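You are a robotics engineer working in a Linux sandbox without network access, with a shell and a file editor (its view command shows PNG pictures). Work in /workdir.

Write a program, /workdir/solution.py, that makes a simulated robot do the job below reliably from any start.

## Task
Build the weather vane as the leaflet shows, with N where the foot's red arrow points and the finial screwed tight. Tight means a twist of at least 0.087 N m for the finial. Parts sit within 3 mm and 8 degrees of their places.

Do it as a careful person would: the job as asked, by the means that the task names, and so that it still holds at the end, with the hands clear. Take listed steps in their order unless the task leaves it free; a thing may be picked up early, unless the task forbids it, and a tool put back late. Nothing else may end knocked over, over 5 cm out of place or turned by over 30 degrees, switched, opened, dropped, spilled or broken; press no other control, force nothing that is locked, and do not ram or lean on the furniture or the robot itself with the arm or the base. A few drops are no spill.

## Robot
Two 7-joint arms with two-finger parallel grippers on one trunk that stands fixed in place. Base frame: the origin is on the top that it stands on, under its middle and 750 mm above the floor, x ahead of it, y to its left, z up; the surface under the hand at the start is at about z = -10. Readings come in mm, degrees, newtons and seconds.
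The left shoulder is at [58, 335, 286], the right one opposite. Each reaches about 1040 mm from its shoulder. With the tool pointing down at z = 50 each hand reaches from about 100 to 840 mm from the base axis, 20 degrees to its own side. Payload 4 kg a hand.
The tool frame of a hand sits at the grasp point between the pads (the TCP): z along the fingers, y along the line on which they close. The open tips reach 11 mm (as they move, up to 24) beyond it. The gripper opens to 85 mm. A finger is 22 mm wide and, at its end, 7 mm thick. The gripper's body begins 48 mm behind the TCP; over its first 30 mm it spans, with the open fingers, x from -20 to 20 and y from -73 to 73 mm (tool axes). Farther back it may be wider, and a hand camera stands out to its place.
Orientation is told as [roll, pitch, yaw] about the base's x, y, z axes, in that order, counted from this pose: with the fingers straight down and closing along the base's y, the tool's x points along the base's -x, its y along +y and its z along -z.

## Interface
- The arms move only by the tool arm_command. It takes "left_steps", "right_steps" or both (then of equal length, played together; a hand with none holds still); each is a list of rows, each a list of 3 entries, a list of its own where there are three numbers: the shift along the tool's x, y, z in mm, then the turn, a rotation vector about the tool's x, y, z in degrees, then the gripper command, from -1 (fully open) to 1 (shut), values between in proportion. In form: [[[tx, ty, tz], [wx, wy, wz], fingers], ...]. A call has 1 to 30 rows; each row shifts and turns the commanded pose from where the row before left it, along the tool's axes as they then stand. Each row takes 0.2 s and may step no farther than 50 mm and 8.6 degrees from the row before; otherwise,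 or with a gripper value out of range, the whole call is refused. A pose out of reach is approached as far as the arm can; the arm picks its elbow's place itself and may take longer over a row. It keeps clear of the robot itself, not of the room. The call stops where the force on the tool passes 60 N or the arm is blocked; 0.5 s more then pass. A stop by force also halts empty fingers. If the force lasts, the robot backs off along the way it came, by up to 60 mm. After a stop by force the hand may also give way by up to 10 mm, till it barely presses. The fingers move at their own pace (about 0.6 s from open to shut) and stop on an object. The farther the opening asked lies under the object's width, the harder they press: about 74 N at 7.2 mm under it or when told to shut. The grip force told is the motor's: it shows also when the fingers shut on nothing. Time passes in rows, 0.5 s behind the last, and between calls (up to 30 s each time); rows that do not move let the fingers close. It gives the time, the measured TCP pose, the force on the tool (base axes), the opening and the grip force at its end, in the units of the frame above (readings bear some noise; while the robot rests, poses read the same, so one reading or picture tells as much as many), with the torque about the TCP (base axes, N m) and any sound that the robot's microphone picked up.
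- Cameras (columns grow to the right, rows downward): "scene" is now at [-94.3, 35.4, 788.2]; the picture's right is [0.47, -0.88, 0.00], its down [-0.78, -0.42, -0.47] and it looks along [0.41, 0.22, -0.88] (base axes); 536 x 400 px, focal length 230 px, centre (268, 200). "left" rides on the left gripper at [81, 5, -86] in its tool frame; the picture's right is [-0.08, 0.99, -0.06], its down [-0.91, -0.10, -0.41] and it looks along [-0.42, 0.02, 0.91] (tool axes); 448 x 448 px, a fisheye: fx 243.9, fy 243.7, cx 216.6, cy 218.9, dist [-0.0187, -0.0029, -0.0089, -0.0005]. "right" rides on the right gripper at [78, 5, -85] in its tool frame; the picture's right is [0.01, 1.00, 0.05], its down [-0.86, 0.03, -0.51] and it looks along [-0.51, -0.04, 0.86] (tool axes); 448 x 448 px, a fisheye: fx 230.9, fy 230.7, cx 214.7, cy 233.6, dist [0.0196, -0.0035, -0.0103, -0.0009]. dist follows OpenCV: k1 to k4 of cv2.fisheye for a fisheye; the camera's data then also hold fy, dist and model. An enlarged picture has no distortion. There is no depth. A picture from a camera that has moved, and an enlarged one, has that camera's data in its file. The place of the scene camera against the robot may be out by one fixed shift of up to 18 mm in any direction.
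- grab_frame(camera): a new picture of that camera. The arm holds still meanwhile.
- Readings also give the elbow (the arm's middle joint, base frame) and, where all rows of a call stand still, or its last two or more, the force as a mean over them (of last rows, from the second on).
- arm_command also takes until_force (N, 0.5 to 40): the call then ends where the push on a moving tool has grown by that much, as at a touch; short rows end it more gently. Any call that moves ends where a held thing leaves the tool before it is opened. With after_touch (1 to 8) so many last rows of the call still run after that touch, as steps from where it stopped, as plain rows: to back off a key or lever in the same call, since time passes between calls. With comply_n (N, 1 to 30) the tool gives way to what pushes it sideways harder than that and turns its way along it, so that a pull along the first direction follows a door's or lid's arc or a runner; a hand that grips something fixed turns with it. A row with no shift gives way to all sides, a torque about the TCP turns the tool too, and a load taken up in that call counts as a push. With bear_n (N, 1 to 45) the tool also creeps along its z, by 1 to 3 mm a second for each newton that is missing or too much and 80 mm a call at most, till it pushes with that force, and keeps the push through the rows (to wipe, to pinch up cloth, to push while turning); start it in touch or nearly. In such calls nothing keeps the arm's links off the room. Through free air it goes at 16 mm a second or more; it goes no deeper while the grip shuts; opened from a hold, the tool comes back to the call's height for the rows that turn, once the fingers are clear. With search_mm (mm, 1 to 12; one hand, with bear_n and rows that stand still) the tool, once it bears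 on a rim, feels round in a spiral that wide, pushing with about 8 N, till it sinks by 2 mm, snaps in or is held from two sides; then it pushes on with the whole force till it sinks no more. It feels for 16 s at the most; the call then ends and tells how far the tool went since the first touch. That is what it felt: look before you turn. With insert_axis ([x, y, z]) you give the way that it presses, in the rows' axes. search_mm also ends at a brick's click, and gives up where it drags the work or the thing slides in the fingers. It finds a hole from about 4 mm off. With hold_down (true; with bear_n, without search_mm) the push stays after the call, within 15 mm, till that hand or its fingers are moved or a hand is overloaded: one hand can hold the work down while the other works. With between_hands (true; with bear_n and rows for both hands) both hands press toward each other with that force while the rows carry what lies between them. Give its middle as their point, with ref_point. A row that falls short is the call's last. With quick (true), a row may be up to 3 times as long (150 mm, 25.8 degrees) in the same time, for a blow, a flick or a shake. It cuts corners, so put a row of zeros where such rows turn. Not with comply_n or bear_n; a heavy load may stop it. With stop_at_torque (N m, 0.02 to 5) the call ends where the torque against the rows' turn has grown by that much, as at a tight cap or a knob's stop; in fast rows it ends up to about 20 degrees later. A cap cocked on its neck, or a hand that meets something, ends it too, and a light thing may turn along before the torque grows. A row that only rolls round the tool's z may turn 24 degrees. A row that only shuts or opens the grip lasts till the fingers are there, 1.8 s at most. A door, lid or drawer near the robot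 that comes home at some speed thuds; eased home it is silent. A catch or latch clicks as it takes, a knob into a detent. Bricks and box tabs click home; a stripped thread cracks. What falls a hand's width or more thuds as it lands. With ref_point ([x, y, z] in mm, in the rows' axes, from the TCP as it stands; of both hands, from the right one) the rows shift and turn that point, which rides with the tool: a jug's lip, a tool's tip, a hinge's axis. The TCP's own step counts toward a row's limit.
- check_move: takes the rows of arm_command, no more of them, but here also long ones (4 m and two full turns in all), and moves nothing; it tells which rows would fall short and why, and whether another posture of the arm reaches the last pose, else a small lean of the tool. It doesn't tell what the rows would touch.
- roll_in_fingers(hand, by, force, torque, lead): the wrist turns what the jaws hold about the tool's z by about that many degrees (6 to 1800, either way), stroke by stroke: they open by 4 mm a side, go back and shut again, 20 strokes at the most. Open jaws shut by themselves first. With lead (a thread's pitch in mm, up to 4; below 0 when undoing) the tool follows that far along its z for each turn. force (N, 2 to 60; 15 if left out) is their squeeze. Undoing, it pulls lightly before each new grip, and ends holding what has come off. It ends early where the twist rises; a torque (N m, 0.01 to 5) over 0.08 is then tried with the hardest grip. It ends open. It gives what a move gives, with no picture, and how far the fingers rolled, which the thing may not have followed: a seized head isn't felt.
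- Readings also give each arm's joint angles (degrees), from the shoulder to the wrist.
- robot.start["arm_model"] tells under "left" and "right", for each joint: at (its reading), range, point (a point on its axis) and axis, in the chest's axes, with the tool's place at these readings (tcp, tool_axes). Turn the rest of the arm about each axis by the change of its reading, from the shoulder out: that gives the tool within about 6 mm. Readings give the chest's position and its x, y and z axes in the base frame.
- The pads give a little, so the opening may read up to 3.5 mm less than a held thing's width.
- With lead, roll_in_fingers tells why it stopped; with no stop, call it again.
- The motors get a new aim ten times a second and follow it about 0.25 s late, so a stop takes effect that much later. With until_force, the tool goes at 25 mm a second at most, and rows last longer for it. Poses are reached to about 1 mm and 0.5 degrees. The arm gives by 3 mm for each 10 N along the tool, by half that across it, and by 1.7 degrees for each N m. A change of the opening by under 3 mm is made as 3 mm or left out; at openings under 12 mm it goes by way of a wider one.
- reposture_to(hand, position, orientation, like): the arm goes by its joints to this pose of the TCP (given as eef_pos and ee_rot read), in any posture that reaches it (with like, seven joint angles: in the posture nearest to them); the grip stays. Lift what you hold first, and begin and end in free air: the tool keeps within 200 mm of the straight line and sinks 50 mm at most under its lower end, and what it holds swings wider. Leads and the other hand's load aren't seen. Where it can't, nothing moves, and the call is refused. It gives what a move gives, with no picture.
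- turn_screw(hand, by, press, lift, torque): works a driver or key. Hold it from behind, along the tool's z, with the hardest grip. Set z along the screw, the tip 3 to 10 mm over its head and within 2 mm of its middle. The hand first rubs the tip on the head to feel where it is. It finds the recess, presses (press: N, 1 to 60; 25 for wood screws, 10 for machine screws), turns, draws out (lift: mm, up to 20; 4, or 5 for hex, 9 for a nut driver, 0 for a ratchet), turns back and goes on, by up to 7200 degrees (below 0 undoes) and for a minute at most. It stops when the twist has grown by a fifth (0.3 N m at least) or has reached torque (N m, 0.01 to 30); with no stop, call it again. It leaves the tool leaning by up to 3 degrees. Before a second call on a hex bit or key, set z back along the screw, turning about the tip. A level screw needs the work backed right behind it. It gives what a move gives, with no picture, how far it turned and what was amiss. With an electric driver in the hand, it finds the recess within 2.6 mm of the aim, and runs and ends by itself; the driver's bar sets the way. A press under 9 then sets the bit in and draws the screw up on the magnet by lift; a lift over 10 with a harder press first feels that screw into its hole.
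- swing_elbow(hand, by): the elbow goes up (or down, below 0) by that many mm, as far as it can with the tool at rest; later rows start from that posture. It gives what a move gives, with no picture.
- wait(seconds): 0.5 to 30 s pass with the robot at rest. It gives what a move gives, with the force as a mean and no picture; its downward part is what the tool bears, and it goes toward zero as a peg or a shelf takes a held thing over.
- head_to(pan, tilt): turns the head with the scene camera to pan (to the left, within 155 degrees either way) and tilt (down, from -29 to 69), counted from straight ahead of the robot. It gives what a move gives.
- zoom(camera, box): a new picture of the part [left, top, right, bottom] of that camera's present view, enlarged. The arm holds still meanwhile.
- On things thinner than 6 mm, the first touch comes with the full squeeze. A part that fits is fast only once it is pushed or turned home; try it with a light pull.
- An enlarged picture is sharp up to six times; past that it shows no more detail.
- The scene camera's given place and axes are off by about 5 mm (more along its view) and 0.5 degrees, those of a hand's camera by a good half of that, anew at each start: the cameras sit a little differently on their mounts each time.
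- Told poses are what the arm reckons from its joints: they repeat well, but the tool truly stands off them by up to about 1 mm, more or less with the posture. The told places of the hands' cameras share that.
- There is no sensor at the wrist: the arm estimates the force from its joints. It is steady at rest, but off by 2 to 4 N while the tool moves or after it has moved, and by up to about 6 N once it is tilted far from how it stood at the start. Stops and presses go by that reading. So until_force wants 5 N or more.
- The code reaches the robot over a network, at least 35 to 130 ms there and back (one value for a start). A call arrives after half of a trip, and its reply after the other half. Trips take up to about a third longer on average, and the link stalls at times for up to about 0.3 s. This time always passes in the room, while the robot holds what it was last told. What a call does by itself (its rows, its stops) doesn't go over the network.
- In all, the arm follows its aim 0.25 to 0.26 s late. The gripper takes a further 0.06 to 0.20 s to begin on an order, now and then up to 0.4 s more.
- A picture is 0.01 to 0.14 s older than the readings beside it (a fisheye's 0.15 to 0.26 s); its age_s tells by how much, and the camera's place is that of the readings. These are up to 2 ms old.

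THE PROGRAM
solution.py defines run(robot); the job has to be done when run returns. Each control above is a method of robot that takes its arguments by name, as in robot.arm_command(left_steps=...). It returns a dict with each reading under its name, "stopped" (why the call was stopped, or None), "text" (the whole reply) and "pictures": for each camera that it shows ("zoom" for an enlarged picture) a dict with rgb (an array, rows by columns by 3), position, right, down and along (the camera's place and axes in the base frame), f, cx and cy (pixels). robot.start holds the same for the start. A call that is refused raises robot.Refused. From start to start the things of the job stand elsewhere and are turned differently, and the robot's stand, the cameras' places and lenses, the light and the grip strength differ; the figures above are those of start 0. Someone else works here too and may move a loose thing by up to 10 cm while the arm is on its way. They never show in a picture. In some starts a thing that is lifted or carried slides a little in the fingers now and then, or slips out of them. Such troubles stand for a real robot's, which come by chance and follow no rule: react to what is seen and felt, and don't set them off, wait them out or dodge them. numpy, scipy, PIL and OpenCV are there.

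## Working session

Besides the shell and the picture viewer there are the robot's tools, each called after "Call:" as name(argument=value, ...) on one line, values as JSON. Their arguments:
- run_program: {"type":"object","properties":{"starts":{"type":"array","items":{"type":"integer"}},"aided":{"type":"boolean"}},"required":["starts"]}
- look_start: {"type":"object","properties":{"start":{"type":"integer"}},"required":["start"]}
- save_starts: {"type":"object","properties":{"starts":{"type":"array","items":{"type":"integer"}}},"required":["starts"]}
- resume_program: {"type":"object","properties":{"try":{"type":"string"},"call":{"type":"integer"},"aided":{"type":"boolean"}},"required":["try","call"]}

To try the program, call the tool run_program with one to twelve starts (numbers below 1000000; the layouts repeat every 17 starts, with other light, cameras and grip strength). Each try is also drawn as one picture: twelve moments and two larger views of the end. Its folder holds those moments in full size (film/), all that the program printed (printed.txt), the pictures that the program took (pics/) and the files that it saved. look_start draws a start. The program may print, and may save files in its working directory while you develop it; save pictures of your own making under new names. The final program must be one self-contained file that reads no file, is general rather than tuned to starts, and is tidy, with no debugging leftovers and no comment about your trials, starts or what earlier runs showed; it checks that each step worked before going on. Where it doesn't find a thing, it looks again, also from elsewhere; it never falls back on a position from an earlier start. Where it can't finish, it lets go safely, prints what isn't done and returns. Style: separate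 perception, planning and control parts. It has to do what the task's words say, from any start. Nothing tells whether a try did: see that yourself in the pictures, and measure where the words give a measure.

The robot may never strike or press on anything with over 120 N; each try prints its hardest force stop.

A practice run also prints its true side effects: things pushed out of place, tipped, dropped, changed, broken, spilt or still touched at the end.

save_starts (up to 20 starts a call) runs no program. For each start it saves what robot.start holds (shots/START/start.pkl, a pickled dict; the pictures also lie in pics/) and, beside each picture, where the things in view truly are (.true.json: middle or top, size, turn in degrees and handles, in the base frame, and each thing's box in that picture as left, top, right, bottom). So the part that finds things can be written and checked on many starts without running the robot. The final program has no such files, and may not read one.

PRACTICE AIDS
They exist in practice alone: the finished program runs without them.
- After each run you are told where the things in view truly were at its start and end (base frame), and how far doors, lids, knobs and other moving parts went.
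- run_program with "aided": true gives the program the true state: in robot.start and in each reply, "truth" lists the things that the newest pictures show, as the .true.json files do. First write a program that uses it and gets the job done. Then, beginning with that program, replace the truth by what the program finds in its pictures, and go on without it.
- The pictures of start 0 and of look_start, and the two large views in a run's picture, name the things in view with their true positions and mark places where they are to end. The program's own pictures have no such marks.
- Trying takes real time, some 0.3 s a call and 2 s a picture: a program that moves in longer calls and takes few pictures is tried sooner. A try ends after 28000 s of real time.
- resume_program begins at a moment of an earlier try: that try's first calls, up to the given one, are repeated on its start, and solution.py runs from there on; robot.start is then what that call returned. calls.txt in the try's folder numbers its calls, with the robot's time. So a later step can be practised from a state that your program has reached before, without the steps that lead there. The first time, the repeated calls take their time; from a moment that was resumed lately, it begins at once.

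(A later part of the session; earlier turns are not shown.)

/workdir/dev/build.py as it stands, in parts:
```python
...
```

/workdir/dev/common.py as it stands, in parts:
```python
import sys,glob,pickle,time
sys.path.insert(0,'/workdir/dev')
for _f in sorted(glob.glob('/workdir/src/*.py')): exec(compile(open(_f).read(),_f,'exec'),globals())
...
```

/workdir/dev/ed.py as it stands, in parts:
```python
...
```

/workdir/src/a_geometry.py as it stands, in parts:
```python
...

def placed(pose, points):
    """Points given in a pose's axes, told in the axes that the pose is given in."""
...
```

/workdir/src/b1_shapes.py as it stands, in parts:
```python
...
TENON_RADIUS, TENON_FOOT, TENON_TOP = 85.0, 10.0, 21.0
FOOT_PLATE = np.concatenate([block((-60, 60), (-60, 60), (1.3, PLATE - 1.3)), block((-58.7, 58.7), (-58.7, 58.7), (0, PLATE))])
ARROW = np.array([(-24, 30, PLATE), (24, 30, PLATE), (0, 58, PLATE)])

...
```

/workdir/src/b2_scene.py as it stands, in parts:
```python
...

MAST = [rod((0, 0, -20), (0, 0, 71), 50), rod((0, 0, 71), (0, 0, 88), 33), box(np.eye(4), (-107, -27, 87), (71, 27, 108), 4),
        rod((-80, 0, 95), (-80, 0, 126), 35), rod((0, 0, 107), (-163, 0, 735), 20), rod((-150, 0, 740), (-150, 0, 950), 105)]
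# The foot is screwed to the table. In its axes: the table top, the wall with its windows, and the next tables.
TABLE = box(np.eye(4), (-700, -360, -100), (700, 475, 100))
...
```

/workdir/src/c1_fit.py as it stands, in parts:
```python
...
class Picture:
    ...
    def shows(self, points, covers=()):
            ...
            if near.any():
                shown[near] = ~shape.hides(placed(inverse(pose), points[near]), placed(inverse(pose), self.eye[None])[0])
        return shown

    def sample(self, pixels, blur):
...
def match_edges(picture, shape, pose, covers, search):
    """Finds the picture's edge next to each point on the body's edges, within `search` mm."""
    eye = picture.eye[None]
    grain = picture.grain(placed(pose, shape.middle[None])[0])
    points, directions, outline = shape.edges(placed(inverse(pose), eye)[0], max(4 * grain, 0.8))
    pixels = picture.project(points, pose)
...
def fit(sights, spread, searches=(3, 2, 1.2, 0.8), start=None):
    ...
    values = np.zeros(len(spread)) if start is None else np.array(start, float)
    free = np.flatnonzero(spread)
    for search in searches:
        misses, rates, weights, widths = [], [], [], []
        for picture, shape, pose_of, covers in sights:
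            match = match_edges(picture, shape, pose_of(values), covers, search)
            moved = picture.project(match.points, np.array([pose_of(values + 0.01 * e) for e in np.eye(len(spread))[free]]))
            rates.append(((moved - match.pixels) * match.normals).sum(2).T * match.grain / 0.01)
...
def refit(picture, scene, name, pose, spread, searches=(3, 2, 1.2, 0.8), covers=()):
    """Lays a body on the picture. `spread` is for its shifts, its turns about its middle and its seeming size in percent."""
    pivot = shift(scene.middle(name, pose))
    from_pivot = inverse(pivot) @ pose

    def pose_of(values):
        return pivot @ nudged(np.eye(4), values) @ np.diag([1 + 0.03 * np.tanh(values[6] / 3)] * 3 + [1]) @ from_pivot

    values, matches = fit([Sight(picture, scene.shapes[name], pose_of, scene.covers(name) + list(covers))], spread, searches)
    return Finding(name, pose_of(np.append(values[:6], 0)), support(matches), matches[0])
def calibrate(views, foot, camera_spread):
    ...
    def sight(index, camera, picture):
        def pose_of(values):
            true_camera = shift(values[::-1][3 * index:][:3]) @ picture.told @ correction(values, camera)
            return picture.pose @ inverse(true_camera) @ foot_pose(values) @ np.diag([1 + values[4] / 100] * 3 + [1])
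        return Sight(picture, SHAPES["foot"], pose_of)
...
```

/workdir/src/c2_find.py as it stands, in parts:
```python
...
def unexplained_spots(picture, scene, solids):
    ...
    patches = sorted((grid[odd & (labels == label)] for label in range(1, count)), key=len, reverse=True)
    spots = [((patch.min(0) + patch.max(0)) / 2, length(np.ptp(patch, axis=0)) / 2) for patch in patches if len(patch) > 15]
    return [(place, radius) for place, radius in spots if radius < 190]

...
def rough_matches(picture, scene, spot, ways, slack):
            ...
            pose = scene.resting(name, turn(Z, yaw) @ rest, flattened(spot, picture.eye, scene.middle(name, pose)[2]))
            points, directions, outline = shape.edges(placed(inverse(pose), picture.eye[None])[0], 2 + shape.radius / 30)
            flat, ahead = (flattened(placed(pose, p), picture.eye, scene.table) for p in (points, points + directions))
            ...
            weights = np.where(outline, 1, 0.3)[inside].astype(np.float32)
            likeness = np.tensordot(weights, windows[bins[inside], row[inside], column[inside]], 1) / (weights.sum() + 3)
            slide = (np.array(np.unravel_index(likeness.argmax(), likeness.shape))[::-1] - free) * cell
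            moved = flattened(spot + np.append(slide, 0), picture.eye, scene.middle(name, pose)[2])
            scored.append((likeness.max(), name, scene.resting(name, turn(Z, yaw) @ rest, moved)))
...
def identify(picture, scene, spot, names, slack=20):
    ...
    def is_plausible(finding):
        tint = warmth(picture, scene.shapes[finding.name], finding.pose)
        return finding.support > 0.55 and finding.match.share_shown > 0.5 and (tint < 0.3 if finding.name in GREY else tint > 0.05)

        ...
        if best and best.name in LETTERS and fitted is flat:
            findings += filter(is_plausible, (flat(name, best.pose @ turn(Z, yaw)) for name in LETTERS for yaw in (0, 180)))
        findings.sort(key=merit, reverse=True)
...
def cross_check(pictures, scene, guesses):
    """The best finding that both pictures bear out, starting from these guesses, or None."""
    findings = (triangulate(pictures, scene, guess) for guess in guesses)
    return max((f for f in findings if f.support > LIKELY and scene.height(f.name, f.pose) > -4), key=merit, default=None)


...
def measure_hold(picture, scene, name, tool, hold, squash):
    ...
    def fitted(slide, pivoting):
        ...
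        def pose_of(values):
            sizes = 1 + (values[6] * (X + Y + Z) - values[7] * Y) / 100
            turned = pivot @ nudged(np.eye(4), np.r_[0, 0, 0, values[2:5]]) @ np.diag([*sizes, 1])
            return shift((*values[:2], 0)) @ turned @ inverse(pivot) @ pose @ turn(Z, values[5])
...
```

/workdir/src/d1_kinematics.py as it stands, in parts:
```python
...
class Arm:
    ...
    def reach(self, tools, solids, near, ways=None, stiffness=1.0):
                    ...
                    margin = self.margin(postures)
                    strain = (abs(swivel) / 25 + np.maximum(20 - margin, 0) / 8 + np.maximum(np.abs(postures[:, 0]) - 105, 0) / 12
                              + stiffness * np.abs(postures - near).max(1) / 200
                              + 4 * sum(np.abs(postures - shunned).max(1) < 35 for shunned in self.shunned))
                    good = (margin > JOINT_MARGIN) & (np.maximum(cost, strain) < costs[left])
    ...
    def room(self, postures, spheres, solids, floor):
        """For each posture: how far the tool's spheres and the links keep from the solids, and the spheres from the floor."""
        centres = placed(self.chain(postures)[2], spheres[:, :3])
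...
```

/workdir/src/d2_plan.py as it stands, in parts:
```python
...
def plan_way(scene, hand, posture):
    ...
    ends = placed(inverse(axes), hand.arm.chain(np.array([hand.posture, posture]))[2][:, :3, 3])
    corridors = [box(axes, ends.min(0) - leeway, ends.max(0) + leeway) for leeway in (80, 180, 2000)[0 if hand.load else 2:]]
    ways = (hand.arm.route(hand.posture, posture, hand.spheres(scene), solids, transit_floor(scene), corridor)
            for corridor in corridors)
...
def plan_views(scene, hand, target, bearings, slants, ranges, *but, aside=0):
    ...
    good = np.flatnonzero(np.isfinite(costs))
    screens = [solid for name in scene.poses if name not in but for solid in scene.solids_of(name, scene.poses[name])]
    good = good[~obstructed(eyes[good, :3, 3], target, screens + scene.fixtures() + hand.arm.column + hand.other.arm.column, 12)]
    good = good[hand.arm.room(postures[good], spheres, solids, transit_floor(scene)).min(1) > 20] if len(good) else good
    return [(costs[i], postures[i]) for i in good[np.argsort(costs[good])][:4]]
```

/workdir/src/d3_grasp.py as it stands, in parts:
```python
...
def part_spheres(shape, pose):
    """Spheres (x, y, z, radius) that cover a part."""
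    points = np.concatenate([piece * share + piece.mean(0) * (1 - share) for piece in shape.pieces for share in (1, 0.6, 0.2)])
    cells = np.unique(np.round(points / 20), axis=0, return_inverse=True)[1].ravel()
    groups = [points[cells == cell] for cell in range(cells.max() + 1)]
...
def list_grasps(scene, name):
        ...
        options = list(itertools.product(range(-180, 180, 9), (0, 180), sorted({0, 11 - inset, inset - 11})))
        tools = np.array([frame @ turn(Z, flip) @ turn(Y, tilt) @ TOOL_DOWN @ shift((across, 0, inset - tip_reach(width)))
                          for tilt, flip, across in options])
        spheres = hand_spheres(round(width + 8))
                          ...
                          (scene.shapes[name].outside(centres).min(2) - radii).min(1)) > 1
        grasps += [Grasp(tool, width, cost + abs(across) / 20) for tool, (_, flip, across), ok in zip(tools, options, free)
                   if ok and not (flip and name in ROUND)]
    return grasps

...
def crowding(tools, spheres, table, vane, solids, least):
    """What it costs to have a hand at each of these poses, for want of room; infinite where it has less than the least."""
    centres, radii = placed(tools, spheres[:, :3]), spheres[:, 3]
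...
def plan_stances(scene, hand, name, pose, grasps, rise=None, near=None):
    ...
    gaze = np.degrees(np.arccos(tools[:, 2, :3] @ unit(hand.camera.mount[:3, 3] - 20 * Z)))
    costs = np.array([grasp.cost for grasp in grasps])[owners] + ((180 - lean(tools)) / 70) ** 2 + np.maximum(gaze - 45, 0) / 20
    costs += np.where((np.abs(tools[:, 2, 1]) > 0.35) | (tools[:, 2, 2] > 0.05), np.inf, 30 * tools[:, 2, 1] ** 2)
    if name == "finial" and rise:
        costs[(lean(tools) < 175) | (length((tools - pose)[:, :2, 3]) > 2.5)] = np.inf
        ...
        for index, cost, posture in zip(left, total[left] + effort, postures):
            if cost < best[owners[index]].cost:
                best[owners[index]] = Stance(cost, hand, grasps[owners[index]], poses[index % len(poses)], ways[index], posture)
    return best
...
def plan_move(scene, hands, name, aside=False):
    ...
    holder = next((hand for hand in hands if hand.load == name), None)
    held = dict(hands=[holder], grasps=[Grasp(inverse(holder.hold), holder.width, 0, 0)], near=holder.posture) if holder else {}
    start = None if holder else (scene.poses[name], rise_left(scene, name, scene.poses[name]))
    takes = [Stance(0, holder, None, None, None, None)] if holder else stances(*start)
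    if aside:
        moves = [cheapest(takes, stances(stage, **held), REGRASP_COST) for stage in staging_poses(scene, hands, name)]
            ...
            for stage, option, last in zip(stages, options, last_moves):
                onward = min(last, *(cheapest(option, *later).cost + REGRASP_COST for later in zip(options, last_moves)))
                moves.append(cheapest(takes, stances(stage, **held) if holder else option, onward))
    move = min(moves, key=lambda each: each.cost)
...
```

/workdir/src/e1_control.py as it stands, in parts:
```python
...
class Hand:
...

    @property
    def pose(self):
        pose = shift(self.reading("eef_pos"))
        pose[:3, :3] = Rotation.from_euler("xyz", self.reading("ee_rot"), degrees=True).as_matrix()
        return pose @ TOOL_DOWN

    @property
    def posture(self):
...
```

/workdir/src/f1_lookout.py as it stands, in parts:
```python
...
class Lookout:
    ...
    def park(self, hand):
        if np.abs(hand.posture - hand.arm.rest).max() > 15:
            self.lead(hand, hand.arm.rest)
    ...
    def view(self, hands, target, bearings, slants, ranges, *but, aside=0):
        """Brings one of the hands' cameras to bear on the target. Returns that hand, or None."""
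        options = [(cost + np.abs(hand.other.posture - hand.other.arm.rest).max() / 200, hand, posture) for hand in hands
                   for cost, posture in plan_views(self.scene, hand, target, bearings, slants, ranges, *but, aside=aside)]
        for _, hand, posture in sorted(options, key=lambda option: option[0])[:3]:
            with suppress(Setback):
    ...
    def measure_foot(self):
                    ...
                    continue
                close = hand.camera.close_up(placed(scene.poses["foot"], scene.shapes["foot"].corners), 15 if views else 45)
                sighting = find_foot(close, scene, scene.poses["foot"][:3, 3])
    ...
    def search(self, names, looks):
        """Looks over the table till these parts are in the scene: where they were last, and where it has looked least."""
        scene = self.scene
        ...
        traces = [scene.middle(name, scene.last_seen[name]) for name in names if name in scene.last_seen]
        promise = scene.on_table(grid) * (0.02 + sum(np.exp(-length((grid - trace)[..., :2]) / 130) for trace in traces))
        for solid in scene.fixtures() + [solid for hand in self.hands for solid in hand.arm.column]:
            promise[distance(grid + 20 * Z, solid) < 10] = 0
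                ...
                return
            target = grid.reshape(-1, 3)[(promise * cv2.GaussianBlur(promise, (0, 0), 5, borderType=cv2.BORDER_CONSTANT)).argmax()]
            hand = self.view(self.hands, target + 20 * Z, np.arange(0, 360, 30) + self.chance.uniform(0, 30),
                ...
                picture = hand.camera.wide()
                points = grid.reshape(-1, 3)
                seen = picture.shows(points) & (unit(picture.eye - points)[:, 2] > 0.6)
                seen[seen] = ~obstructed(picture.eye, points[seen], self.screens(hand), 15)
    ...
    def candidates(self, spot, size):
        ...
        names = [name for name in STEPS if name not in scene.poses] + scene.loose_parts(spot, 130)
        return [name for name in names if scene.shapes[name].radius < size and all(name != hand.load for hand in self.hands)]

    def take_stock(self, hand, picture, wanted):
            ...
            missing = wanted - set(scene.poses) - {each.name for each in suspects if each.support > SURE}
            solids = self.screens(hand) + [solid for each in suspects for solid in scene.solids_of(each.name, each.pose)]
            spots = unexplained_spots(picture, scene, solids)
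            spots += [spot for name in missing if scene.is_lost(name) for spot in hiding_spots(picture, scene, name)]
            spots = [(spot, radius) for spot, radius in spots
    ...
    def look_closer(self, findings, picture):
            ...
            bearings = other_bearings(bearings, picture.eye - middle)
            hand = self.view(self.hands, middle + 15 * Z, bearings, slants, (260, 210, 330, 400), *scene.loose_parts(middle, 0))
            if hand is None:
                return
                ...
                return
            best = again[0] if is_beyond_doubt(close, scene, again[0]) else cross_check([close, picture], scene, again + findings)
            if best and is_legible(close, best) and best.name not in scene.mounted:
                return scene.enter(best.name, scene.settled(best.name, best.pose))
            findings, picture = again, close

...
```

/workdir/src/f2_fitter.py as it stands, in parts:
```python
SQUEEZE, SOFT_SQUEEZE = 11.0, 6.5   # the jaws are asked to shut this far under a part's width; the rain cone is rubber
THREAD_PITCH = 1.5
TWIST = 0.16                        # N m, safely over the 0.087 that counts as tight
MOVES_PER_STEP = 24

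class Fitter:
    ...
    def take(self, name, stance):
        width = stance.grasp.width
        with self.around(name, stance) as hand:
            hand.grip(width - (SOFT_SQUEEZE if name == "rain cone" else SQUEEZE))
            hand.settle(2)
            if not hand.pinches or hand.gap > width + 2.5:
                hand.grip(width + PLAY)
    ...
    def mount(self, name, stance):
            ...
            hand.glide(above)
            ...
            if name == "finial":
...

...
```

```bash
cd /workdir; cp -r src /tmp/src_pre_tidy; cat > /tmp/e.py <<'EOF'
import sys; sys.path.insert(0,'/workdir/dev')
from ed import *
sub('b1','''FOOT_PLATE = np.concatenate([block((-60, 60), (-60, 60), (1.3, PLATE - 1.3)), block((-58.7, 58.7), (-58.7, 58.7), (0, PLATE))])''',
'''FOOT_PLATE = np.concatenate([block((-60, 60), (-60, 60), (1.3, PLATE - 1.3)),
                             block((-58.7, 58.7), (-58.7, 58.7), (0, PLATE))])''')
sub('b2','''MAST = [rod((0, 0, -20), (0, 0, 71), 50), rod((0, 0, 71), (0, 0, 88), 33), box(np.eye(4), (-107, -27, 87), (71, 27, 108), 4),
        rod((-80, 0, 95), (-80, 0, 126), 35), rod((0, 0, 107), (-163, 0, 735), 20), rod((-150, 0, 740), (-150, 0, 950), 105)]''',
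'''MAST = [rod((0, 0, -20), (0, 0, 71), 50), rod((0, 0, 71), (0, 0, 88), 33),
        box(np.eye(4), (-107, -27, 87), (71, 27, 108), 4), rod((-80, 0, 95), (-80, 0, 126), 35),
        rod((0, 0, 107), (-163, 0, 735), 20), rod((-150, 0, 740), (-150, 0, 950), 105)]''')
sub('c1','''                shown[near] = ~shape.hides(placed(inverse(pose), points[near]), placed(inverse(pose), self.eye[None])[0])
        return shown
''','''                shown[near] = ~shape.hides(placed(inverse(pose), points[near]), self.eye_in(pose))
        return shown

    def eye_in(self, pose):
        """The camera's place in a pose's axes."""
        return placed(inverse(pose), self.eye[None])[0]
''')
sub('c1','''    eye = picture.eye[None]
''','')
sub('c1','shape.edges(placed(inverse(pose), eye)[0], max','shape.edges(picture.eye_in(pose), max')
sub('c2','shape.edges(placed(inverse(pose), picture.eye[None])[0], 2 +','shape.edges(picture.eye_in(pose), 2 +')
sub('c1','''    free = np.flatnonzero(spread)
''','''    free = np.flatnonzero(spread)
    probes = 0.01 * np.eye(len(spread))[free]
''')
sub('c1','np.array([pose_of(values + 0.01 * e) for e in np.eye(len(spread))[free]]))','np.array([pose_of(values + probe) for probe in probes]))')
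sub('c1','''    """Lays a body on the picture. `spread` is for its shifts, its turns about its middle and its seeming size in percent."""''',
'''    """Lays a body on the picture.

    `spread` is for its shifts, its turns about its middle and its seeming size in percent.
    """''')
sub('c1','''    values, matches = fit([Sight(picture, scene.shapes[name], pose_of, scene.covers(name) + list(covers))], spread, searches)''',
'''    sight = Sight(picture, scene.shapes[name], pose_of, scene.covers(name) + list(covers))
    values, matches = fit([sight], spread, searches)''')
sub('a_','''def placed(pose, points):''','''def stretch(factors):
    """The matrix that enlarges by one factor, or by one for each axis."""
    return np.diag([*np.broadcast_to(factors, 3), 1])


def placed(pose, points):''')
sub('c1','np.diag([1 + 0.03 * np.tanh(values[6] / 3)] * 3 + [1])','stretch(1 + 0.03 * np.tanh(values[6] / 3))')
sub('c1','np.diag([1 + values[4] / 100] * 3 + [1])','stretch(1 + values[4] / 100)')
sub('c2','np.diag([*sizes, 1])','stretch(sizes)')
sub('c2','''    spots = [((patch.min(0) + patch.max(0)) / 2, length(np.ptp(patch, axis=0)) / 2) for patch in patches if len(patch) > 15]''',
'''    spots = [((patch.min(0) + patch.max(0)) / 2, length(np.ptp(patch, axis=0)) / 2)
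             for patch in patches if len(patch) > 15]''')
sub('c2','''            likeness = np.tensordot(weights, windows[bins[inside], row[inside], column[inside]], 1) / (weights.sum() + 3)
''','''            likeness = np.tensordot(weights, windows[bins[inside], row[inside], column[inside]], 1)
            likeness /= weights.sum() + 3
''')
sub('c2','''        return finding.support > 0.55 and finding.match.share_shown > 0.5 and (tint < 0.3 if finding.name in GREY else tint > 0.05)''',
'''        has_its_colour = tint < 0.3 if finding.name in GREY else tint > 0.05
        return finding.support > 0.55 and finding.match.share_shown > 0.5 and has_its_colour''')
sub('c2','''            findings += filter(is_plausible, (flat(name, best.pose @ turn(Z, yaw)) for name in LETTERS for yaw in (0, 180)))''',
'''            readings = (flat(name, best.pose @ turn(Z, yaw)) for name in LETTERS for yaw in (0, 180))
            findings += filter(is_plausible, readings)''')
sub('c2','''    findings = (triangulate(pictures, scene, guess) for guess in guesses)
    return max((f for f in findings if f.support > LIKELY and scene.height(f.name, f.pose) > -4), key=merit, default=None)''',
'''    findings = (triangulate(pictures, scene, guess) for guess in guesses)
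    return max((each for each in findings if each.support > LIKELY and scene.height(each.name, each.pose) > -4),
               key=merit, default=None)''')
sub('d1','''                    strain = (abs(swivel) / 25 + np.maximum(20 - margin, 0) / 8 + np.maximum(np.abs(postures[:, 0]) - 105, 0) / 12
''','''                    strain = (abs(swivel) / 25 + np.maximum(20 - margin, 0) / 8
                              + np.maximum(np.abs(postures[:, 0]) - 105, 0) / 12
''')
sub('d1','''"""For each posture: how far the tool's spheres and the links keep from the solids, and the spheres from the floor."""''',
'''"""For each posture: the clearance of the tool's spheres, that of the links, and the height over the floor."""''')
sub('d2','''    corridors = [box(axes, ends.min(0) - leeway, ends.max(0) + leeway) for leeway in (80, 180, 2000)[0 if hand.load else 2:]]
''','''    leeways = (80, 180, 2000) if hand.load else (2000,)
    corridors = [box(axes, ends.min(0) - leeway, ends.max(0) + leeway) for leeway in leeways]
''')
sub('d2','''    good = good[~obstructed(eyes[good, :3, 3], target, screens + scene.fixtures() + hand.arm.column + hand.other.arm.column, 12)]''',
'''    screens += scene.fixtures() + hand.arm.column + hand.other.arm.column
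    good = good[~obstructed(eyes[good, :3, 3], target, screens, 12)]''')
sub('d2','''    screens = [solid for name in scene.poses if name not in but for solid in scene.solids_of(name, scene.poses[name])]
    screens += scene.fixtures() + hand.arm.column + hand.other.arm.column
''','''    screens = scene.solids(*but) + hand.arm.column + hand.other.arm.column
''')
sub('d3','''    points = np.concatenate([piece * share + piece.mean(0) * (1 - share) for piece in shape.pieces for share in (1, 0.6, 0.2)])''',
'''    points = np.concatenate([piece * share + piece.mean(0) * (1 - share)
                             for piece in shape.pieces for share in (1, 0.6, 0.2)])''')
sub('d3','''        tools = np.array([frame @ turn(Z, flip) @ turn(Y, tilt) @ TOOL_DOWN @ shift((across, 0, inset - tip_reach(width)))
''','''        depth = inset - tip_reach(width)
        tools = np.array([frame @ turn(Z, flip) @ turn(Y, tilt) @ TOOL_DOWN @ shift((across, 0, depth))
''')
sub('d3','''        grasps += [Grasp(tool, width, cost + abs(across) / 20) for tool, (_, flip, across), ok in zip(tools, options, free)
                   if ok and not (flip and name in ROUND)]''',
'''        grasps += [Grasp(tool, width, cost + abs(across) / 20)
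                   for tool, (_, flip, across), is_free in zip(tools, options, free)
                   if is_free and not (flip and name in ROUND)]''')
sub('d3','''"""What it costs to have a hand at each of these poses, for want of room; infinite where it has less than the least."""''',
'''"""What a hand at each of these poses costs for want of room; infinite where it has less than the least."""''')
sub('d3','''    costs = np.array([grasp.cost for grasp in grasps])[owners] + ((180 - lean(tools)) / 70) ** 2 + np.maximum(gaze - 45, 0) / 20
''','''    costs = np.array([grasp.cost for grasp in grasps])[owners] + ((180 - lean(tools)) / 70) ** 2
    costs += np.maximum(gaze - 45, 0) / 20
''')
sub('d3','''            if cost < best[owners[index]].cost:
                best[owners[index]] = Stance(cost, hand, grasps[owners[index]], poses[index % len(poses)], ways[index], posture)''',
'''            owner = owners[index]
            if cost < best[owner].cost:
                best[owner] = Stance(cost, hand, grasps[owner], poses[index % len(poses)], ways[index], posture)''')
sub('d3','''    held = dict(hands=[holder], grasps=[Grasp(inverse(holder.hold), holder.width, 0, 0)], near=holder.posture) if holder else {}
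    start = None if holder else (scene.poses[name], rise_left(scene, name, scene.poses[name]))
    takes = [Stance(0, holder, None, None, None, None)] if holder else stances(*start)
''','''    if holder:
        held = dict(hands=[holder], grasps=[Grasp(inverse(holder.hold), holder.width, 0, 0)], near=holder.posture)
        start, takes = None, [Stance(0, holder, None, None, None, None)]
    else:
        held, start = {}, (scene.poses[name], rise_left(scene, name, scene.poses[name]))
        takes = stances(*start)
''')
sub('d3','''                onward = min(last, *(cheapest(option, *later).cost + REGRASP_COST for later in zip(options, last_moves)))
                moves.append(cheapest(takes, stances(stage, **held) if holder else option, onward))''',
'''                detour = min(cheapest(option, *later).cost for later in zip(options, last_moves)) + REGRASP_COST
                moves.append(cheapest(takes, stances(stage, **held) if holder else option, min(last, detour)))''')
sub('f1','''        options = [(cost + np.abs(hand.other.posture - hand.other.arm.rest).max() / 200, hand, posture) for hand in hands
                   for cost, posture in plan_views(self.scene, hand, target, bearings, slants, ranges, *but, aside=aside)]
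''','''        options = []
        for hand in hands:
            views = plan_views(self.scene, hand, target, bearings, slants, ranges, *but, aside=aside)
            options += [(cost + hand.other.unrest / 200, hand, posture) for cost, posture in views]
''')
sub('f1','if np.abs(hand.posture - hand.arm.rest).max() > 15:','if hand.unrest > 15:')
sub('e1','''    @property
    def gap(self):''','''    @property
    def unrest(self):
        """The largest angle by which a joint is off its posture of rest."""
        return np.abs(self.posture - self.arm.rest).max()

    @property
    def gap(self):''')
sub('f1','''                close = hand.camera.close_up(placed(scene.poses["foot"], scene.shapes["foot"].corners), 15 if views else 45)''',
'''                corners = placed(scene.poses["foot"], scene.shapes["foot"].corners)
                close = hand.camera.close_up(corners, 15 if views else 45)''')
sub('f1','''"""Looks over the table till these parts are in the scene: where they were last, and where it has looked least."""''',
'''"""Looks over the table till these parts are found: where they were last, and where it has looked least."""''')
sub('f1','''        promise = scene.on_table(grid) * (0.02 + sum(np.exp(-length((grid - trace)[..., :2]) / 130) for trace in traces))
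''','''        nearness = sum(np.exp(-length((grid - trace)[..., :2]) / 130) for trace in traces)
        points, promise = grid.reshape(-1, 3), scene.on_table(grid) * (0.02 + nearness)
''')
sub('f1','''            target = grid.reshape(-1, 3)[(promise * cv2.GaussianBlur(promise, (0, 0), 5, borderType=cv2.BORDER_CONSTANT)).argmax()]''',
'''            target = points[(promise * cv2.GaussianBlur(promise, (0, 0), 5, borderType=cv2.BORDER_CONSTANT)).argmax()]''')
sub('f1','''                points = grid.reshape(-1, 3)
                seen =''','''                seen =''')
sub('f1','''            solids = self.screens(hand) + [solid for each in suspects for solid in scene.solids_of(each.name, each.pose)]
            spots = unexplained_spots(picture, scene, solids)
''','''            solids = [solid for each in suspects for solid in scene.solids_of(each.name, each.pose)]
            spots = unexplained_spots(picture, scene, self.screens(hand) + solids)
''')
sub('f1','''        return [name for name in names if scene.shapes[name].radius < size and all(name != hand.load for hand in self.hands)]''',
'''        loads = [hand.load for hand in self.hands]
        return [name for name in names if scene.shapes[name].radius < size and name not in loads]''')
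sub('f1','''            hand = self.view(self.hands, middle + 15 * Z, bearings, slants, (260, 210, 330, 400), *scene.loose_parts(middle, 0))''',
'''            hand = self.view(self.hands, middle + 15 * Z, bearings, slants, (260, 210, 330, 400),
                             *scene.loose_parts(middle, 0))''')
sub('f1','''            best = again[0] if is_beyond_doubt(close, scene, again[0]) else cross_check([close, picture], scene, again + findings)
''','''            best = again[0]
            if not is_beyond_doubt(close, scene, best):
                best = cross_check([close, picture], scene, again + findings)
''')
sub('f2','''SQUEEZE, SOFT_SQUEEZE = 11.0, 6.5   # the jaws are asked to shut this far under a part's width; the rain cone is rubber
THREAD_PITCH = 1.5
TWIST = 0.16                        # N m, safely over the 0.087 that counts as tight
''','''SQUEEZE = 11.0       # the jaws are asked to shut this far under a part's width
SOFT_SQUEEZE = 6.5   # the rain cone is rubber: it gives slowly, and a hard grip squirts it out
THREAD_PITCH = 1.5
TWIST = 0.16         # N m, safely over the 0.087 that counts as tight
''')
sub('f2','''            hand.grip(width - (SOFT_SQUEEZE if name == "rain cone" else SQUEEZE))
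            hand.settle(2)
''','''            hand.grip(width - (SOFT_SQUEEZE if is_soft else SQUEEZE))
            hand.settle(2 if is_soft else 0.5)
''')
sub('f2','''        width = stance.grasp.width
        with self.around''','''        width, is_soft = stance.grasp.width, name == "rain cone"
        with self.around''')
EOF
python3 /tmp/e.py; awk 'length>120{print FILENAME":"FNR": "length}' src/*.py; python3 dev/build.py; ls runs 2>/dev/null | tail -3; ls; cat dev/common.py | head -80
```

```text
src/c1_fit.py:167: 122
2135 lines
037_start47
037_start53
037_start85
dev
pics
runs
shots
solution.py
src
start0
import sys,glob,pickle,time
sys.path.insert(0,'/workdir/dev')
for _f in sorted(glob.glob('/workdir/src/*.py')): exec(compile(open(_f).read(),_f,'exec'),globals())
from viz import *
np.set_printoptions(precision=2, suppress=True, linewidth=170)
import os,json
from PIL import Image
class Run:
    def __init__(s,d):
        s.d=d if '/' in str(d) else sorted(glob.glob(f'/workdir/runs/{int(d):03d}_*'))[0]
        s.rec,s.start=pickle.load(open(s.d+'/rec.pkl','rb')); s.n=int(s.d.split('start')[1].split('_')[0])
        s.files=sorted((f for f in glob.glob(s.d+'/pics/*.png') if not os.path.basename(f).startswith('000_')),key=lambda f:int(os.path.basename(f).split('_')[0]))
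    def rgb(s,p): return np.array(Image.open(s.files[int(str(p).lstrip('p'))]).convert('RGB'))
    def thaw(s,x):
        if isinstance(x,dict) and len(x)==1:
            (k,v),=x.items()
            if k=='PIC':
                d,c,cv=s.thaw(v); p=Picture(dict(d,rgb=s.rgb(d['file'])),c,cv); p.file=d['file']; return p
            if k=='SHAPE': return Shape(*v)
            if k=='SCENE':
                sc=Scene(); sc.__dict__.update(v); sc.poses=dict(sc.poses); sc.leaflet=s.thaw(sc.leaflet)
                if sc.scale not in _SH: sc.resize(sc.scale); _SH[sc.scale]=sc.shapes
                sc.shapes=_SH[sc.scale]; return sc
            if k=='NT': return globals()[v[0]](*s.thaw(v[1]))
            if k=='HAND':
                hs=fake_hands(s.start); h=hs[v['side']=='right']; h.posture=v['posture']; h.other.posture=v['other']; h.gap=v['gap']; h.load=v['load']; h.hold=v['hold']; h.width=v.get('width'); h.arm.shunned=v.get('shunned',[]); h.camera.mount=v['mount']; h.pose=v['pose']; return h
        if isinstance(x,(list,tuple)): return type(x)(s.thaw(v) for v in x)
        return x
    def get(s,i):
        n,(a,k),r,_=s.rec[i]; return s.thaw(a),{m:s.thaw(v) for m,v in k.items()},s.thaw(r)
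    def all(s,name): return [i for i,r in enumerate(s.rec) if r[0]==name]
_SH={}
def fake_hands(st):
    from types import SimpleNamespace as NS
    hs=[]
    for side in('left','right'):
        h=NS(side=side,arm=Arm(st['arm_model'][side],shift(st['chest position'])),posture=REST.copy(),gap=85,load=None,hold=None,shunned=[],camera=NS(mount=shift((80,5,-85))))
        h.spheres=Hand.spheres.__get__(h); hs.append(h)
    hs[0].other,hs[1].other=hs[::-1]; return hs
LAY=pickle.load(open('/workdir/dev/layouts.pkl','rb'))

FEET=pickle.load(open('/workdir/dev/feet.pkl','rb')); ROOMS=pickle.load(open('/workdir/dev/rooms.pkl','rb'))
def short(n): return n[0].upper() if 'letter' in n else n
def true_scene(l):
    sc=Scene(); L=LAY[l]; sc.resize(1.04); sc.table=-5.; sc.poses['foot']=FEET[l]
    for n,t in L.items():
        if n!='leaflet': n=short(n); sc.poses[n]=sc.resting(n,turn(Z,t['yaw']+180*(n=='finial'))@resting_turns(n)[0],np.array(t['centre']))
    p=ROOMS[l][0] if ROOMS[l][0] is not None else shift((621,167,-5))@turn(Z,-105)@shift((0,-95,0))
    sc.leaflet=Leaflet(p,1.06,10); return sc,fake_hands(pickle.load(open(f'/workdir/shots/{l}/start.pkl','rb')))
def tell(s):
    if s.pose is None: return 'held'
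    T=s.pose@s.grasp.tool; return f"{s.hand.side[0]}{s.cost:.1f} t{(180-lean(T))*np.sign(T[2,0]+1e-3):.0f}"+('/' if abs(unit(s.way)[2])<.99 else '')+('' if s.grasp.cost<.45 else '*')
```

```bash
cd /workdir; cat dev/trace.py; grep -B1 "wait" runs/036_start47/printed.txt | head -20; ls runs/036_start47; sed -n 167p src/c1_fit.py
```

```text
# ---- development harness (not part of the final program)
import pickle as _pk, time as _tm, copy as _cp, traceback as _tb
np.set_printoptions(precision=1, suppress=True, linewidth=200)
_REC=[]; _N=[0]; _NP=[-1]; _LINK=[None]; _LOG=[]; _T0=_tm.time(); _TRUTH={}
def _say(*a): _LOG.append(f"[{_N[0]} t{_LINK[0].readings['time']:.0f} r{_tm.time()-_T0:.0f}] "+' '.join(f'{x:.2f}' if isinstance(x,(float,np.floating)) else ' '.join(str(x).replace('array','').split()) for x in a))
_call=Link.call
def _c(self,control,**k):
    _LINK[0]=self; _N[0]+=1
    try: r=_call(self,control,**k)
    except Setback as e: _say('REFUSED',e); raise
    for n,p in (r.get('pictures') or {}).items(): _NP[0]+=1; p['file']=f'p{_NP[0]}'
    for t in r.get('truth') or []: _TRUTH[t['name']]=t
    if control in('arm_command','roll_in_fingers'):
        h=k.get('hand') or ('left' if 'left_steps' in k else 'right')
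        _say('   ',control[:4],h[0],len(k.get(h+'_steps',[])),{a:b for a,b in k.items() if 'steps' not in a and a not in('hand','insert_axis','ref_point')},r[h+'_eef_pos'],'F',r[h+'_force'],'gap',r[h+'_finger_gap'],r[h+'_finger_force'],r['stopped'] or '',' | '.join(l for l in r['text'].split('\n') if not l.startswith(('time','left','right','chest','head','stopped','the left tool went','the right tool went'))))
    elif r.get('stopped'): _say('   STOP',control,k.get('position') and np.round(k['position']),'at',r[k['hand']+'_eef_pos'],r[k['hand']+'_joint angles'],r['stopped'])
    return r
Link.call=_c
_pi=Picture.__init__
def _p(self,data,correction=np.eye(4),covers=()):
    _pi(self,data,correction,covers); self.meta=({k:v for k,v in data.items() if k!='rgb'},correction,covers); self.file=data.get('file')
Picture.__init__=_p
_si=Setback.__init__
def _s(self,*a): _si(self,*a); _say('SETBACK',*a)
Setback.__init__=_s
def _freeze(x):
    if isinstance(x,Picture): return {'PIC':_freeze(x.meta)}
    if isinstance(x,Shape): return {'SHAPE':(x.pieces,x.marks,x.shade)}
    if isinstance(x,Scene): return {'SCENE':{k:_cp.deepcopy(_freeze(v)) for k,v in x.__dict__.items() if k!='shapes'}}
    if isinstance(x,Hand): return {'HAND':dict(side=x.side,posture=x.posture,other=x.other.posture,gap=x.gap,load=x.load,hold=x.hold,width=x.width,shunned=list(x.arm.shunned),mount=x.camera.mount,pose=x.pose)}
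    if hasattr(x,'_fields'): return {'NT':(type(x).__name__,[_freeze(v) for v in x])}
    if isinstance(x,(list,tuple)): return type(x)(_freeze(v) for v in x)
    return x
def _watch(name,show=None,keep=True,cls=None):
    f=getattr(cls,name,None) if cls else globals().get(name)
    if f is None: return
    def g(*a,**k):
        fa=(_freeze(a),{n:_freeze(v) for n,v in k.items()}) if keep and not _DEPTH[0] else None; t=_tm.time()
        _DEPTH[0]+=keep
        try: r=f(*a,**k)
        finally: _DEPTH[0]-=keep
        if not _DEPTH[0]:
            if fa: _REC.append((name,fa,_freeze(r),_N[0]))
            if show: _say(f'{name}#{len(_REC)-1} {_tm.time()-t:.1f}s',*show(r,*a,**k))
        return r
    if cls: setattr(cls,name,g)
    else: globals()[name]=g
_DEPTH=[0]
_f=lambda r:(None,) if r is None else (r.name,r.pose[:3,3],'yaw',heading(r.pose),'lean',lean(r.pose),'sup',r.support,'shown',r.match.share_shown)
_watch('identify',lambda r,p,s,spot,*a,**k:(p.file,spot,*_f(r[0] if r else None)))
_watch('cross_check',lambda r,p,*a:(p[0].file,p[1].file,*_f(r)))
_watch('unexplained_spots')
_watch('locate_leaflet',lambda r,*a,**k:(None,) if r is None else (placed(r.pose,np.array([[0,91*r.size,0]]))[0],heading(r.pose),398*r.size))
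_watch('find_foot',lambda r,p,*a:(p.file,None) if r is None else (p.file,r[0][:3,3],heading(r[0]),r[1]))
_watch('calibrate',lambda r,*a:(r[0][:3,3],heading(r[0]),'%.4f'%r[1],{k:step_between(np.eye(4),v).round(2).tolist() for k,v in r[2].items()},np.round(r[3],2).tolist(),'offs',length(OFFS[0])))
exec(_EXTRA)
_run=run
def run(robot):
    try: _run(robot)
    except Exception: _say('CRASH',_tb.format_exc()); print('CRASH',_tb.format_exc()[-400:])
    finally:
        open('log.txt','w').write('\n'.join(_LOG)+'\n'); _pk.dump((_REC,{k:v for k,v in robot.start.items() if k!='pictures'}),open('rec.pkl','wb'))
        print('setbacks',sum('SETBACK' in l for l in _LOG),_LOG[-1][:24])
calls.txt
film
film.png
log.txt
pics
printed.txt
rec.pkl
solution.py
    values, matches = fit([sight(i, *view) for i, view in enumerate(views)], spread, (14, 11, 8, 6, 4, 3, 2, 1.5, 1, 0.8))
```

```bash
cd /workdir; grep -h -A1 "arm_ . 1 {} " runs/036_start47/log.txt | cut -c1-200 | grep -v "^--" | awk '{print}' | grep -o "arm_ . 1 {}.*" | sed 's/.*gap/gap/' | tr '\n' ';' | cut -c1-1500; echo; echo cone; for d in runs/03[56]_*; do grep -h -A1 "arm_ . 1 {} " $d/log.txt | sed -n '4,5p' | sed 's/.*gap/gap/' | cut -c1-70 | tr '\n' ';'; echo; done
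```

```text
gap 69.90 0.10  ;gap 69.90 0.00  ;gap 48.80 6.00  ;gap 48.80 6.80  ;gap 48.80 5.90  ;gap 66.20 0.00  ;gap 42.90 0.10  ;gap 42.90 0.00  ;gap 25.90 57.50  ;gap 25.90 57.90  ;gap 25.90 57.50  ;gap 38.90 0.10  ;gap 42.90 0.00  ;gap 42.90 0.00  ;gap 26.60 61.20  ;gap 26.60 61.40  ;gap 26.60 61.40  ;gap 38.90 0.10  ;gap 48.80 0.10  ;gap 48.80 0.00  ;gap 33.30 61.90  ;gap 33.30 61.90  ;gap 33.30 61.30  ;gap 45.10 0.10  ;gap 24.10 0.00  ;gap 24.10 0.00  ;gap 8.50 61.80  ;gap 8.50 62.30  ;gap 8.50 62.20  ;gap 20.70 0.00  ;gap 24.40 0.00  ;gap 24.40 0.10  ;gap 8.50 61.30  ;gap 8.50 61.70  ;gap 8.50 61.70  ;gap 20.00 0.10  ;gap 24.10 0.00  ;gap 24.10 0.10  ;gap 8.50 61.90  ;gap 8.50 61.60  ;gap 8.50 62.00  ;gap 8.50 61.70  ;gap 20.70 0.00  ;gap 53.60 0.00  ;gap 53.60 0.10  ;gap 36.60 50.00  ;gap 36.60 50.70  ;gap 36.60 50.30  ;gap 48.80 0.00  ;gap 34.80 0.10  ;gap 34.80 0.10  ;gap 18.50 58.00  ;gap 18.50 58.50  ;gap 18.50 58.30  ;gap 30.00 0.00  ;gap 45.10 0.10  ;gap 45.10 0.10  ;gap 28.90 56.30  ;gap 28.90 56.30  ;gap 28.90 56.10  ;gap 41.10 0.10  ;gap 38.50 0.00  ;gap 38.50 0.10  ;gap 22.90 61.50  ;gap 22.90 62.00  ;gap 22.90 62.00  ;gap 34.80 0.00  ;gap 44.80 0.00  ;gap 44.80 0.00  ;gap 26.60 50.60  ;gap 41.10 0.00  ;gap 44.80 0.00  ;gap 44.80 0.10  ;gap 27.40 52.10  ;gap 27.40 51.50  ;gap 27.40 52.10  ;gap 29.20 61.40  ;gap 40.00 0.10  ;

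cone
--;gap 49.30 3.70  ;
--;gap 45.60 5.90  ;
--;gap 47.20 10.60  ;
--;gap 50.00 8.60  ;
--;gap 50.00 8.90  ;
--;gap 50.20 25.50 stopped in row 1 (right hand): the held thing left the;
--;gap 50.40 11.80  ;
--;gap 51.90 12.30  ;
--;gap 43.50 33.60  ;
--;gap 45.50 6.90  ;
--;gap 50.80 14.30  ;
--;gap 51.70 28.20  ;
--;gap 48.80 6.00  ;
--;gap 45.20 40.40  ;
--;gap 50.40 16.10  ;
--;gap 51.70 26.80  ;
--;gap 50.40 12.20  ;
--;gap 44.00 63.90  ;
--;gap 49.50 15.10  ;
gap 69.20 0.20  ;[125 t198 r233] find_again#76 0.1s p52 rain cone d [-0.2 1.9 0. 0. 0. ;
gap 69.30 0.10  ;gap 69.30 0.10  ;
--;gap 49.60 9.20  ;
--;gap 49.60 16.10  ;
--;gap 48.00 10.10  ;
```

```bash
cd /workdir; cat > /tmp/e.py <<'EOF'
import sys; sys.path.insert(0,'/workdir/dev')
from ed import *
sub('f2','''            hand.grip(width - (SOFT_SQUEEZE if is_soft else SQUEEZE))
            hand.settle(2 if is_soft else 0.5)
''','''            if name == "rain cone":
                hand.grip(width - SOFT_SQUEEZE)
                hand.settle(2)
            else:
                hand.grip(width - SQUEEZE)
''')
sub('f2','''        width, is_soft = stance.grasp.width, name == "rain cone"
''','''        width = stance.grasp.width
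''')
sub('c1','''    values, matches = fit([sight(i, *view) for i, view in enumerate(views)], spread, (14, 11, 8, 6, 4, 3, 2, 1.5, 1, 0.8))''',
'''    sights = [sight(index, *view) for index, view in enumerate(views)]
    values, matches = fit(sights, spread, (14, 11, 8, 6, 4, 3, 2, 1.5, 1, 0.8))''')
EOF
python3 /tmp/e.py; python3 dev/build.py final; cat > /tmp/unused.py <<'EOF'
import ast,re,collections
s=open('/workdir/solution.py').read(); t=ast.parse(s)
cnt=collections.Counter()
for n in ast.walk(t):
    if isinstance(n,ast.Name) and isinstance(n.ctx,ast.Load): cnt[n.id]+=1
    if isinstance(n,ast.Attribute) and isinstance(n.ctx,ast.Load): cnt[n.attr]+=1
for n in ast.walk(t):
    if isinstance(n,(ast.FunctionDef,ast.ClassDef)) and not cnt[n.name] and not n.name.startswith('__'): print('unused def',n.name)
    if isinstance(n,ast.Attribute) and isinstance(n.ctx,ast.Store) and not cnt[n.attr]: print('unused attr',n.attr)
    if isinstance(n,(ast.Import,ast.ImportFrom)):
        for a in n.names:
            if not cnt[a.asname or a.name]: print('unused import',a.name)
for n in t.body:
    if isinstance(n,ast.Assign):
        for m in ast.walk(n):
            if isinstance(m,ast.Name) and isinstance(m.ctx,ast.Store) and not cnt[m.id]: print('unused global',m.id)
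import builtins
G={m.id for n in t.body if isinstance(n,ast.Assign) for m in ast.walk(n) if isinstance(m,ast.Name) and isinstance(m.ctx,ast.Store)}|{n.name for n in t.body if isinstance(n,(ast.FunctionDef,ast.ClassDef))}|{a.asname or a.name for n in t.body if isinstance(n,(ast.Import,ast.ImportFrom)) for a in n.names}|set(dir(builtins))
fs=[n for n in t.body if isinstance(n,ast.FunctionDef)]+[m for n in t.body if isinstance(n,ast.ClassDef) for m in n.body if isinstance(m,ast.FunctionDef)]
for f in fs:
    st={m.id for m in ast.walk(f) if isinstance(m,ast.Name) and isinstance(m.ctx,ast.Store)}|{m.arg for m in ast.walk(f) if isinstance(m,ast.arg)}|{m.name for m in ast.walk(f) if isinstance(m,(ast.FunctionDef,ast.ExceptHandler)) and m is not f and m.name}
    ld={m.id for m in ast.walk(f) if isinstance(m,ast.Name) and isinstance(m.ctx,ast.Load)}
    if st-ld-{'_','self'}: print(f.name,'unused',st-ld-{'_','self'})
    if ld-st-G: print(f.name,'undefined',ld-st-G)
EOF
python3 /tmp/unused.py; grep -n "DBG\|_say\|ONLY\|OFFS" solution.py; cat /tmp/sa.txt /tmp/sb.txt | cut -c1-150
```

```text
2056 lines
lower unused {'rise'}
0 ok 49s 
1 ok 53s 
2 ok 56s 
3 ok 56s 
4 ok 64s 
5 ok 59s 
6 ok 106s 
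7 ok 98s 
8 ok 66s 
Traceback (most recent call last):
  File "/workdir/dev/synth_run.py", line 17, in <module>
    for seed in (range(int(sys.argv[1]),int(sys.argv[2])) if ',' not in sys.argv[1] else map(int,sys.argv[1].strip(',').split(','))): print(seed,job(s
                                                                                                                                                 ~~~^^
  File "/workdir/dev/synth_run.py", line 10, in job
    pickle.dump((sc,n),open(f'/tmp/syn{seed}.pkl','wb'))
    ~~~~~~~~~~~^^^^^^^^^^^^^^^^^^^^^^^^^^^^^^^^^^^^^^^^^
_pickle.PicklingError: Can't pickle <class 'x.Scene'>: import of module 'x' failed
50 ok 56s 
51 ok 79s finial r10.5 t65*>r5.3 t65*
52 ok 113s 
53 ok 67s 
54 ok 44s 
55 ok 78s N l1.0 t0>l0.4 t0
56 ok 62s 
57 ok 88s S r1.6 t-9>r0.4 t-9
58 ok 41s 
59 ok 51s E l0.7 t0>l0.4 t0
60 ok 51s 
```

```bash
cd /workdir; cat dev/synth_run.py dev/synth.py; cat dev/why.py; python3 - <<'EOF'
import sys; sys.path.insert(0,'/workdir/dev')
from ed import *
sub('f2','self.lower(hand, goal, rise)','self.lower(hand, goal)')
sub('f2','def lower(self, hand, goal, rise)','def lower(self, hand, goal)')
sub('f2','_say("left", offset(), "rise", rise)','_say("left", offset(), "first")')
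EOF
python3 dev/build.py final
```

```text
"""synth_run.py FROM TO : plans whole jobs on made-up layouts"""
__name__='x'; exec(open('/workdir/dev/synth.py').read())
def job(seed,verbose=False):
    sc,hs=synth(seed,np.array([8,12,3,15,14])); out=[]; t=time.time(); noway=0
    for h in hs: h.arm.rest=plan_rest(sc,h); h.posture=h.arm.rest.copy()
    for n in STEPS:
        for _ in range(8):
            m=plan_step(sc,hs,n)
            if m is None:
                pickle.dump((sc,n),open(f'/tmp/syn{seed}.pkl','wb'))
                return f'FAIL {n} take {taking_cost(sc,hs,n):.0f} at {sc.middle(n).round()} gaps {gaps(sc,hs,n,sc.poses[n]).round()} '+' | '.join(out)
            if not m.mounts and m.name!='finial' or m.take.cost>9 or m.put.cost>9: out.append(f"{m.name[:6]} {tell(m.take)}>{tell(m.put)}")
            if m.mounts: sc.poses[n]=sc.goal(n); sc.mounted.append(n); break
            sc.poses[m.name]=m.put.pose
        else: return f'FAIL LOOP {n} '+' | '.join(out)
    return f'ok {time.time()-t:.0f}s '+' | '.join(out)
for seed in (range(int(sys.argv[1]),int(sys.argv[2])) if ',' not in sys.argv[1] else map(int,sys.argv[1].strip(',').split(','))): print(seed,job(seed),flush=True)
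exec(open('/workdir/dev/common.py').read())
def gaps(sc,hs,n,pose):
    P=placed(pose,np.concatenate([p*s+p.mean(0)*(1-s) for p in sc.shapes[n].pieces for s in(1,.5)])); P[:,2]=sc.table+6
    d=lambda S:min((distance(P,s).min() for s in S),default=999)
    c=sc.middle(n,pose); loc=placed(inverse(sc.poses['foot']),c[None])[0]
    return np.array([d([h.arm.column[0]._replace(half=400*Z) for h in hs]),d(MAST[:1]),d(sc.solids_of('foot',sc.poses['foot'])),d(sc.fixtures()[-3:])+10,
        d([s for m,p in sc.poses.items() if m not in(n,'foot') for s in sc.solids_of(m,p)]),min(length((c-h.arm.shoulder)[:2]) for h in hs),*loc[:2]])
def synth(seed,mins):
    rng=np.random.default_rng(seed)
    while True:
        a,b=rng.integers(17,size=2); sc,hs=true_scene(a); old=dict(sc.poses); sc.resize(rng.uniform(.96,1.07))
        foot=shift((*rng.normal(0,20,2),0))@FEET[a]@turn(Z,rng.normal(0,5)); M=foot@inverse(FEET[a])
        lf=true_scene(b)[0].leaflet; sc.leaflet=lf._replace(pose=foot@inverse(FEET[b])@lf.pose); sc.poses={'foot':foot}
        for n in STEPS:
            for _ in range(200):
                c=placed(M,old[n][None,:3,3])[0]+rng.normal(0,90,3)
                pose=sc.resting(n,turn(Z,rng.uniform(0,360))@resting_turns(n)[0],c); g=gaps(sc,hs,n,pose)
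                if (g[:5]>mins).all() and g[5]<720 and abs(g[6])<545 and -290<g[7]<250: sc.poses[n]=pose; break
        if len(sc.poses)==13: return sc,hs
if __name__=='__main__' and len(sys.argv)==1:
    G=[]
    for l in range(17):
        sc,hs=true_scene(l); G+=[gaps(sc,hs,n,sc.poses[n]) for n in STEPS if n in sc.poses]
        print(l,FEET[l][:2,3].round(),round(heading(FEET[l])),'robot in foot',inverse(FEET[l])[:2,3].round(),'leaflet',(inverse(FEET[l])@sc.leaflet.pose)[:2,3].round(),round(heading(inverse(FEET[l])@sc.leaflet.pose)))
    G=np.sort(G,0); print(G[:6].T.round()); print(G[-4:,5:].T.round())
"""why.py RUN_START:rec ... : which test kills the stances at a part"""
exec(open('/workdir/dev/common.py').read())
for arg in sys.argv[1:]:
    d,i=arg.split(':'); r=Run(glob.glob('/workdir/runs/'+d.replace('_','_start'))[0]); (sc,hands,name),k,res=r.get(int(i))
    hands[0].other,hands[1].other=hands[::-1]
    pose=sc.poses[name]; grasps=list_grasps(sc,name); print('==',arg,name,sc.middle(name),'lean',round(lean(pose)))
    for hand in hands:
        poses=pose@symmetries(name); tools=np.concatenate([poses@g.tool for g in grasps]); W=np.repeat([g.width for g in grasps],len(poses))
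        ok=(np.abs(tools[:,2,1])<=.35)&(tools[:,2,2]<=.05); out=[('tilt',ok.sum())]
        groups={'table':None,'vane':sc.vane(name),'fix':sc.fixtures(),'loose':[s for n in sc.poses if n not in (name,'foot',*sc.mounted) for s in sc.solids_of(n,sc.poses[n])],'col':[h.arm.column[0] for h in hands],'arm':hand.other.arm.solids(REST)[2:],'plate':[h.arm.column[1] for h in hands]}
        for gname,solids in groups.items():
            for w in set(W):
                for gap in (w+PLAY,w+2):
                    j=np.flatnonzero(ok&(W==w))
                    ok[j]=np.isfinite(crowding(tools[j],hand_spheres(round(gap)),sc.table,solids if gname=='vane' else [],solids if gname not in('vane','table') else [],1.2))
            out.append((gname,ok.sum()))
        p,c=hand.arm.reach(tools[ok],obstacles(sc,hand,name),hand.posture); out.append(('reach',np.isfinite(c).sum()))
        st=plan_stances(sc,hand,name,pose,grasps); out.append(('stances',sum(np.isfinite(s.cost) for s in st)))
        print(hand.side,' '.join(f'{a}:{b}' for a,b in out),round(min(s.cost for s in st),1))
    if os.environ.get('P'):
        m=plan_step(sc,hands,name); print('   plan',m and (m.name,tell(m.take),m.take.grasp.width.round(),tell(m.put),m.mounts))
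2056 lines
```

```bash
cd /workdir; sed -i "s|pickle.dump((sc,n),open|pickle.dump((sc.poses,sc.mounted,sc.scale,tuple(sc.leaflet),n),open|" dev/synth_run.py; (nohup python3 dev/synth_run.py 9 50 > /tmp/sa.txt 2>&1 &); echo
```

```text
(no output)
```

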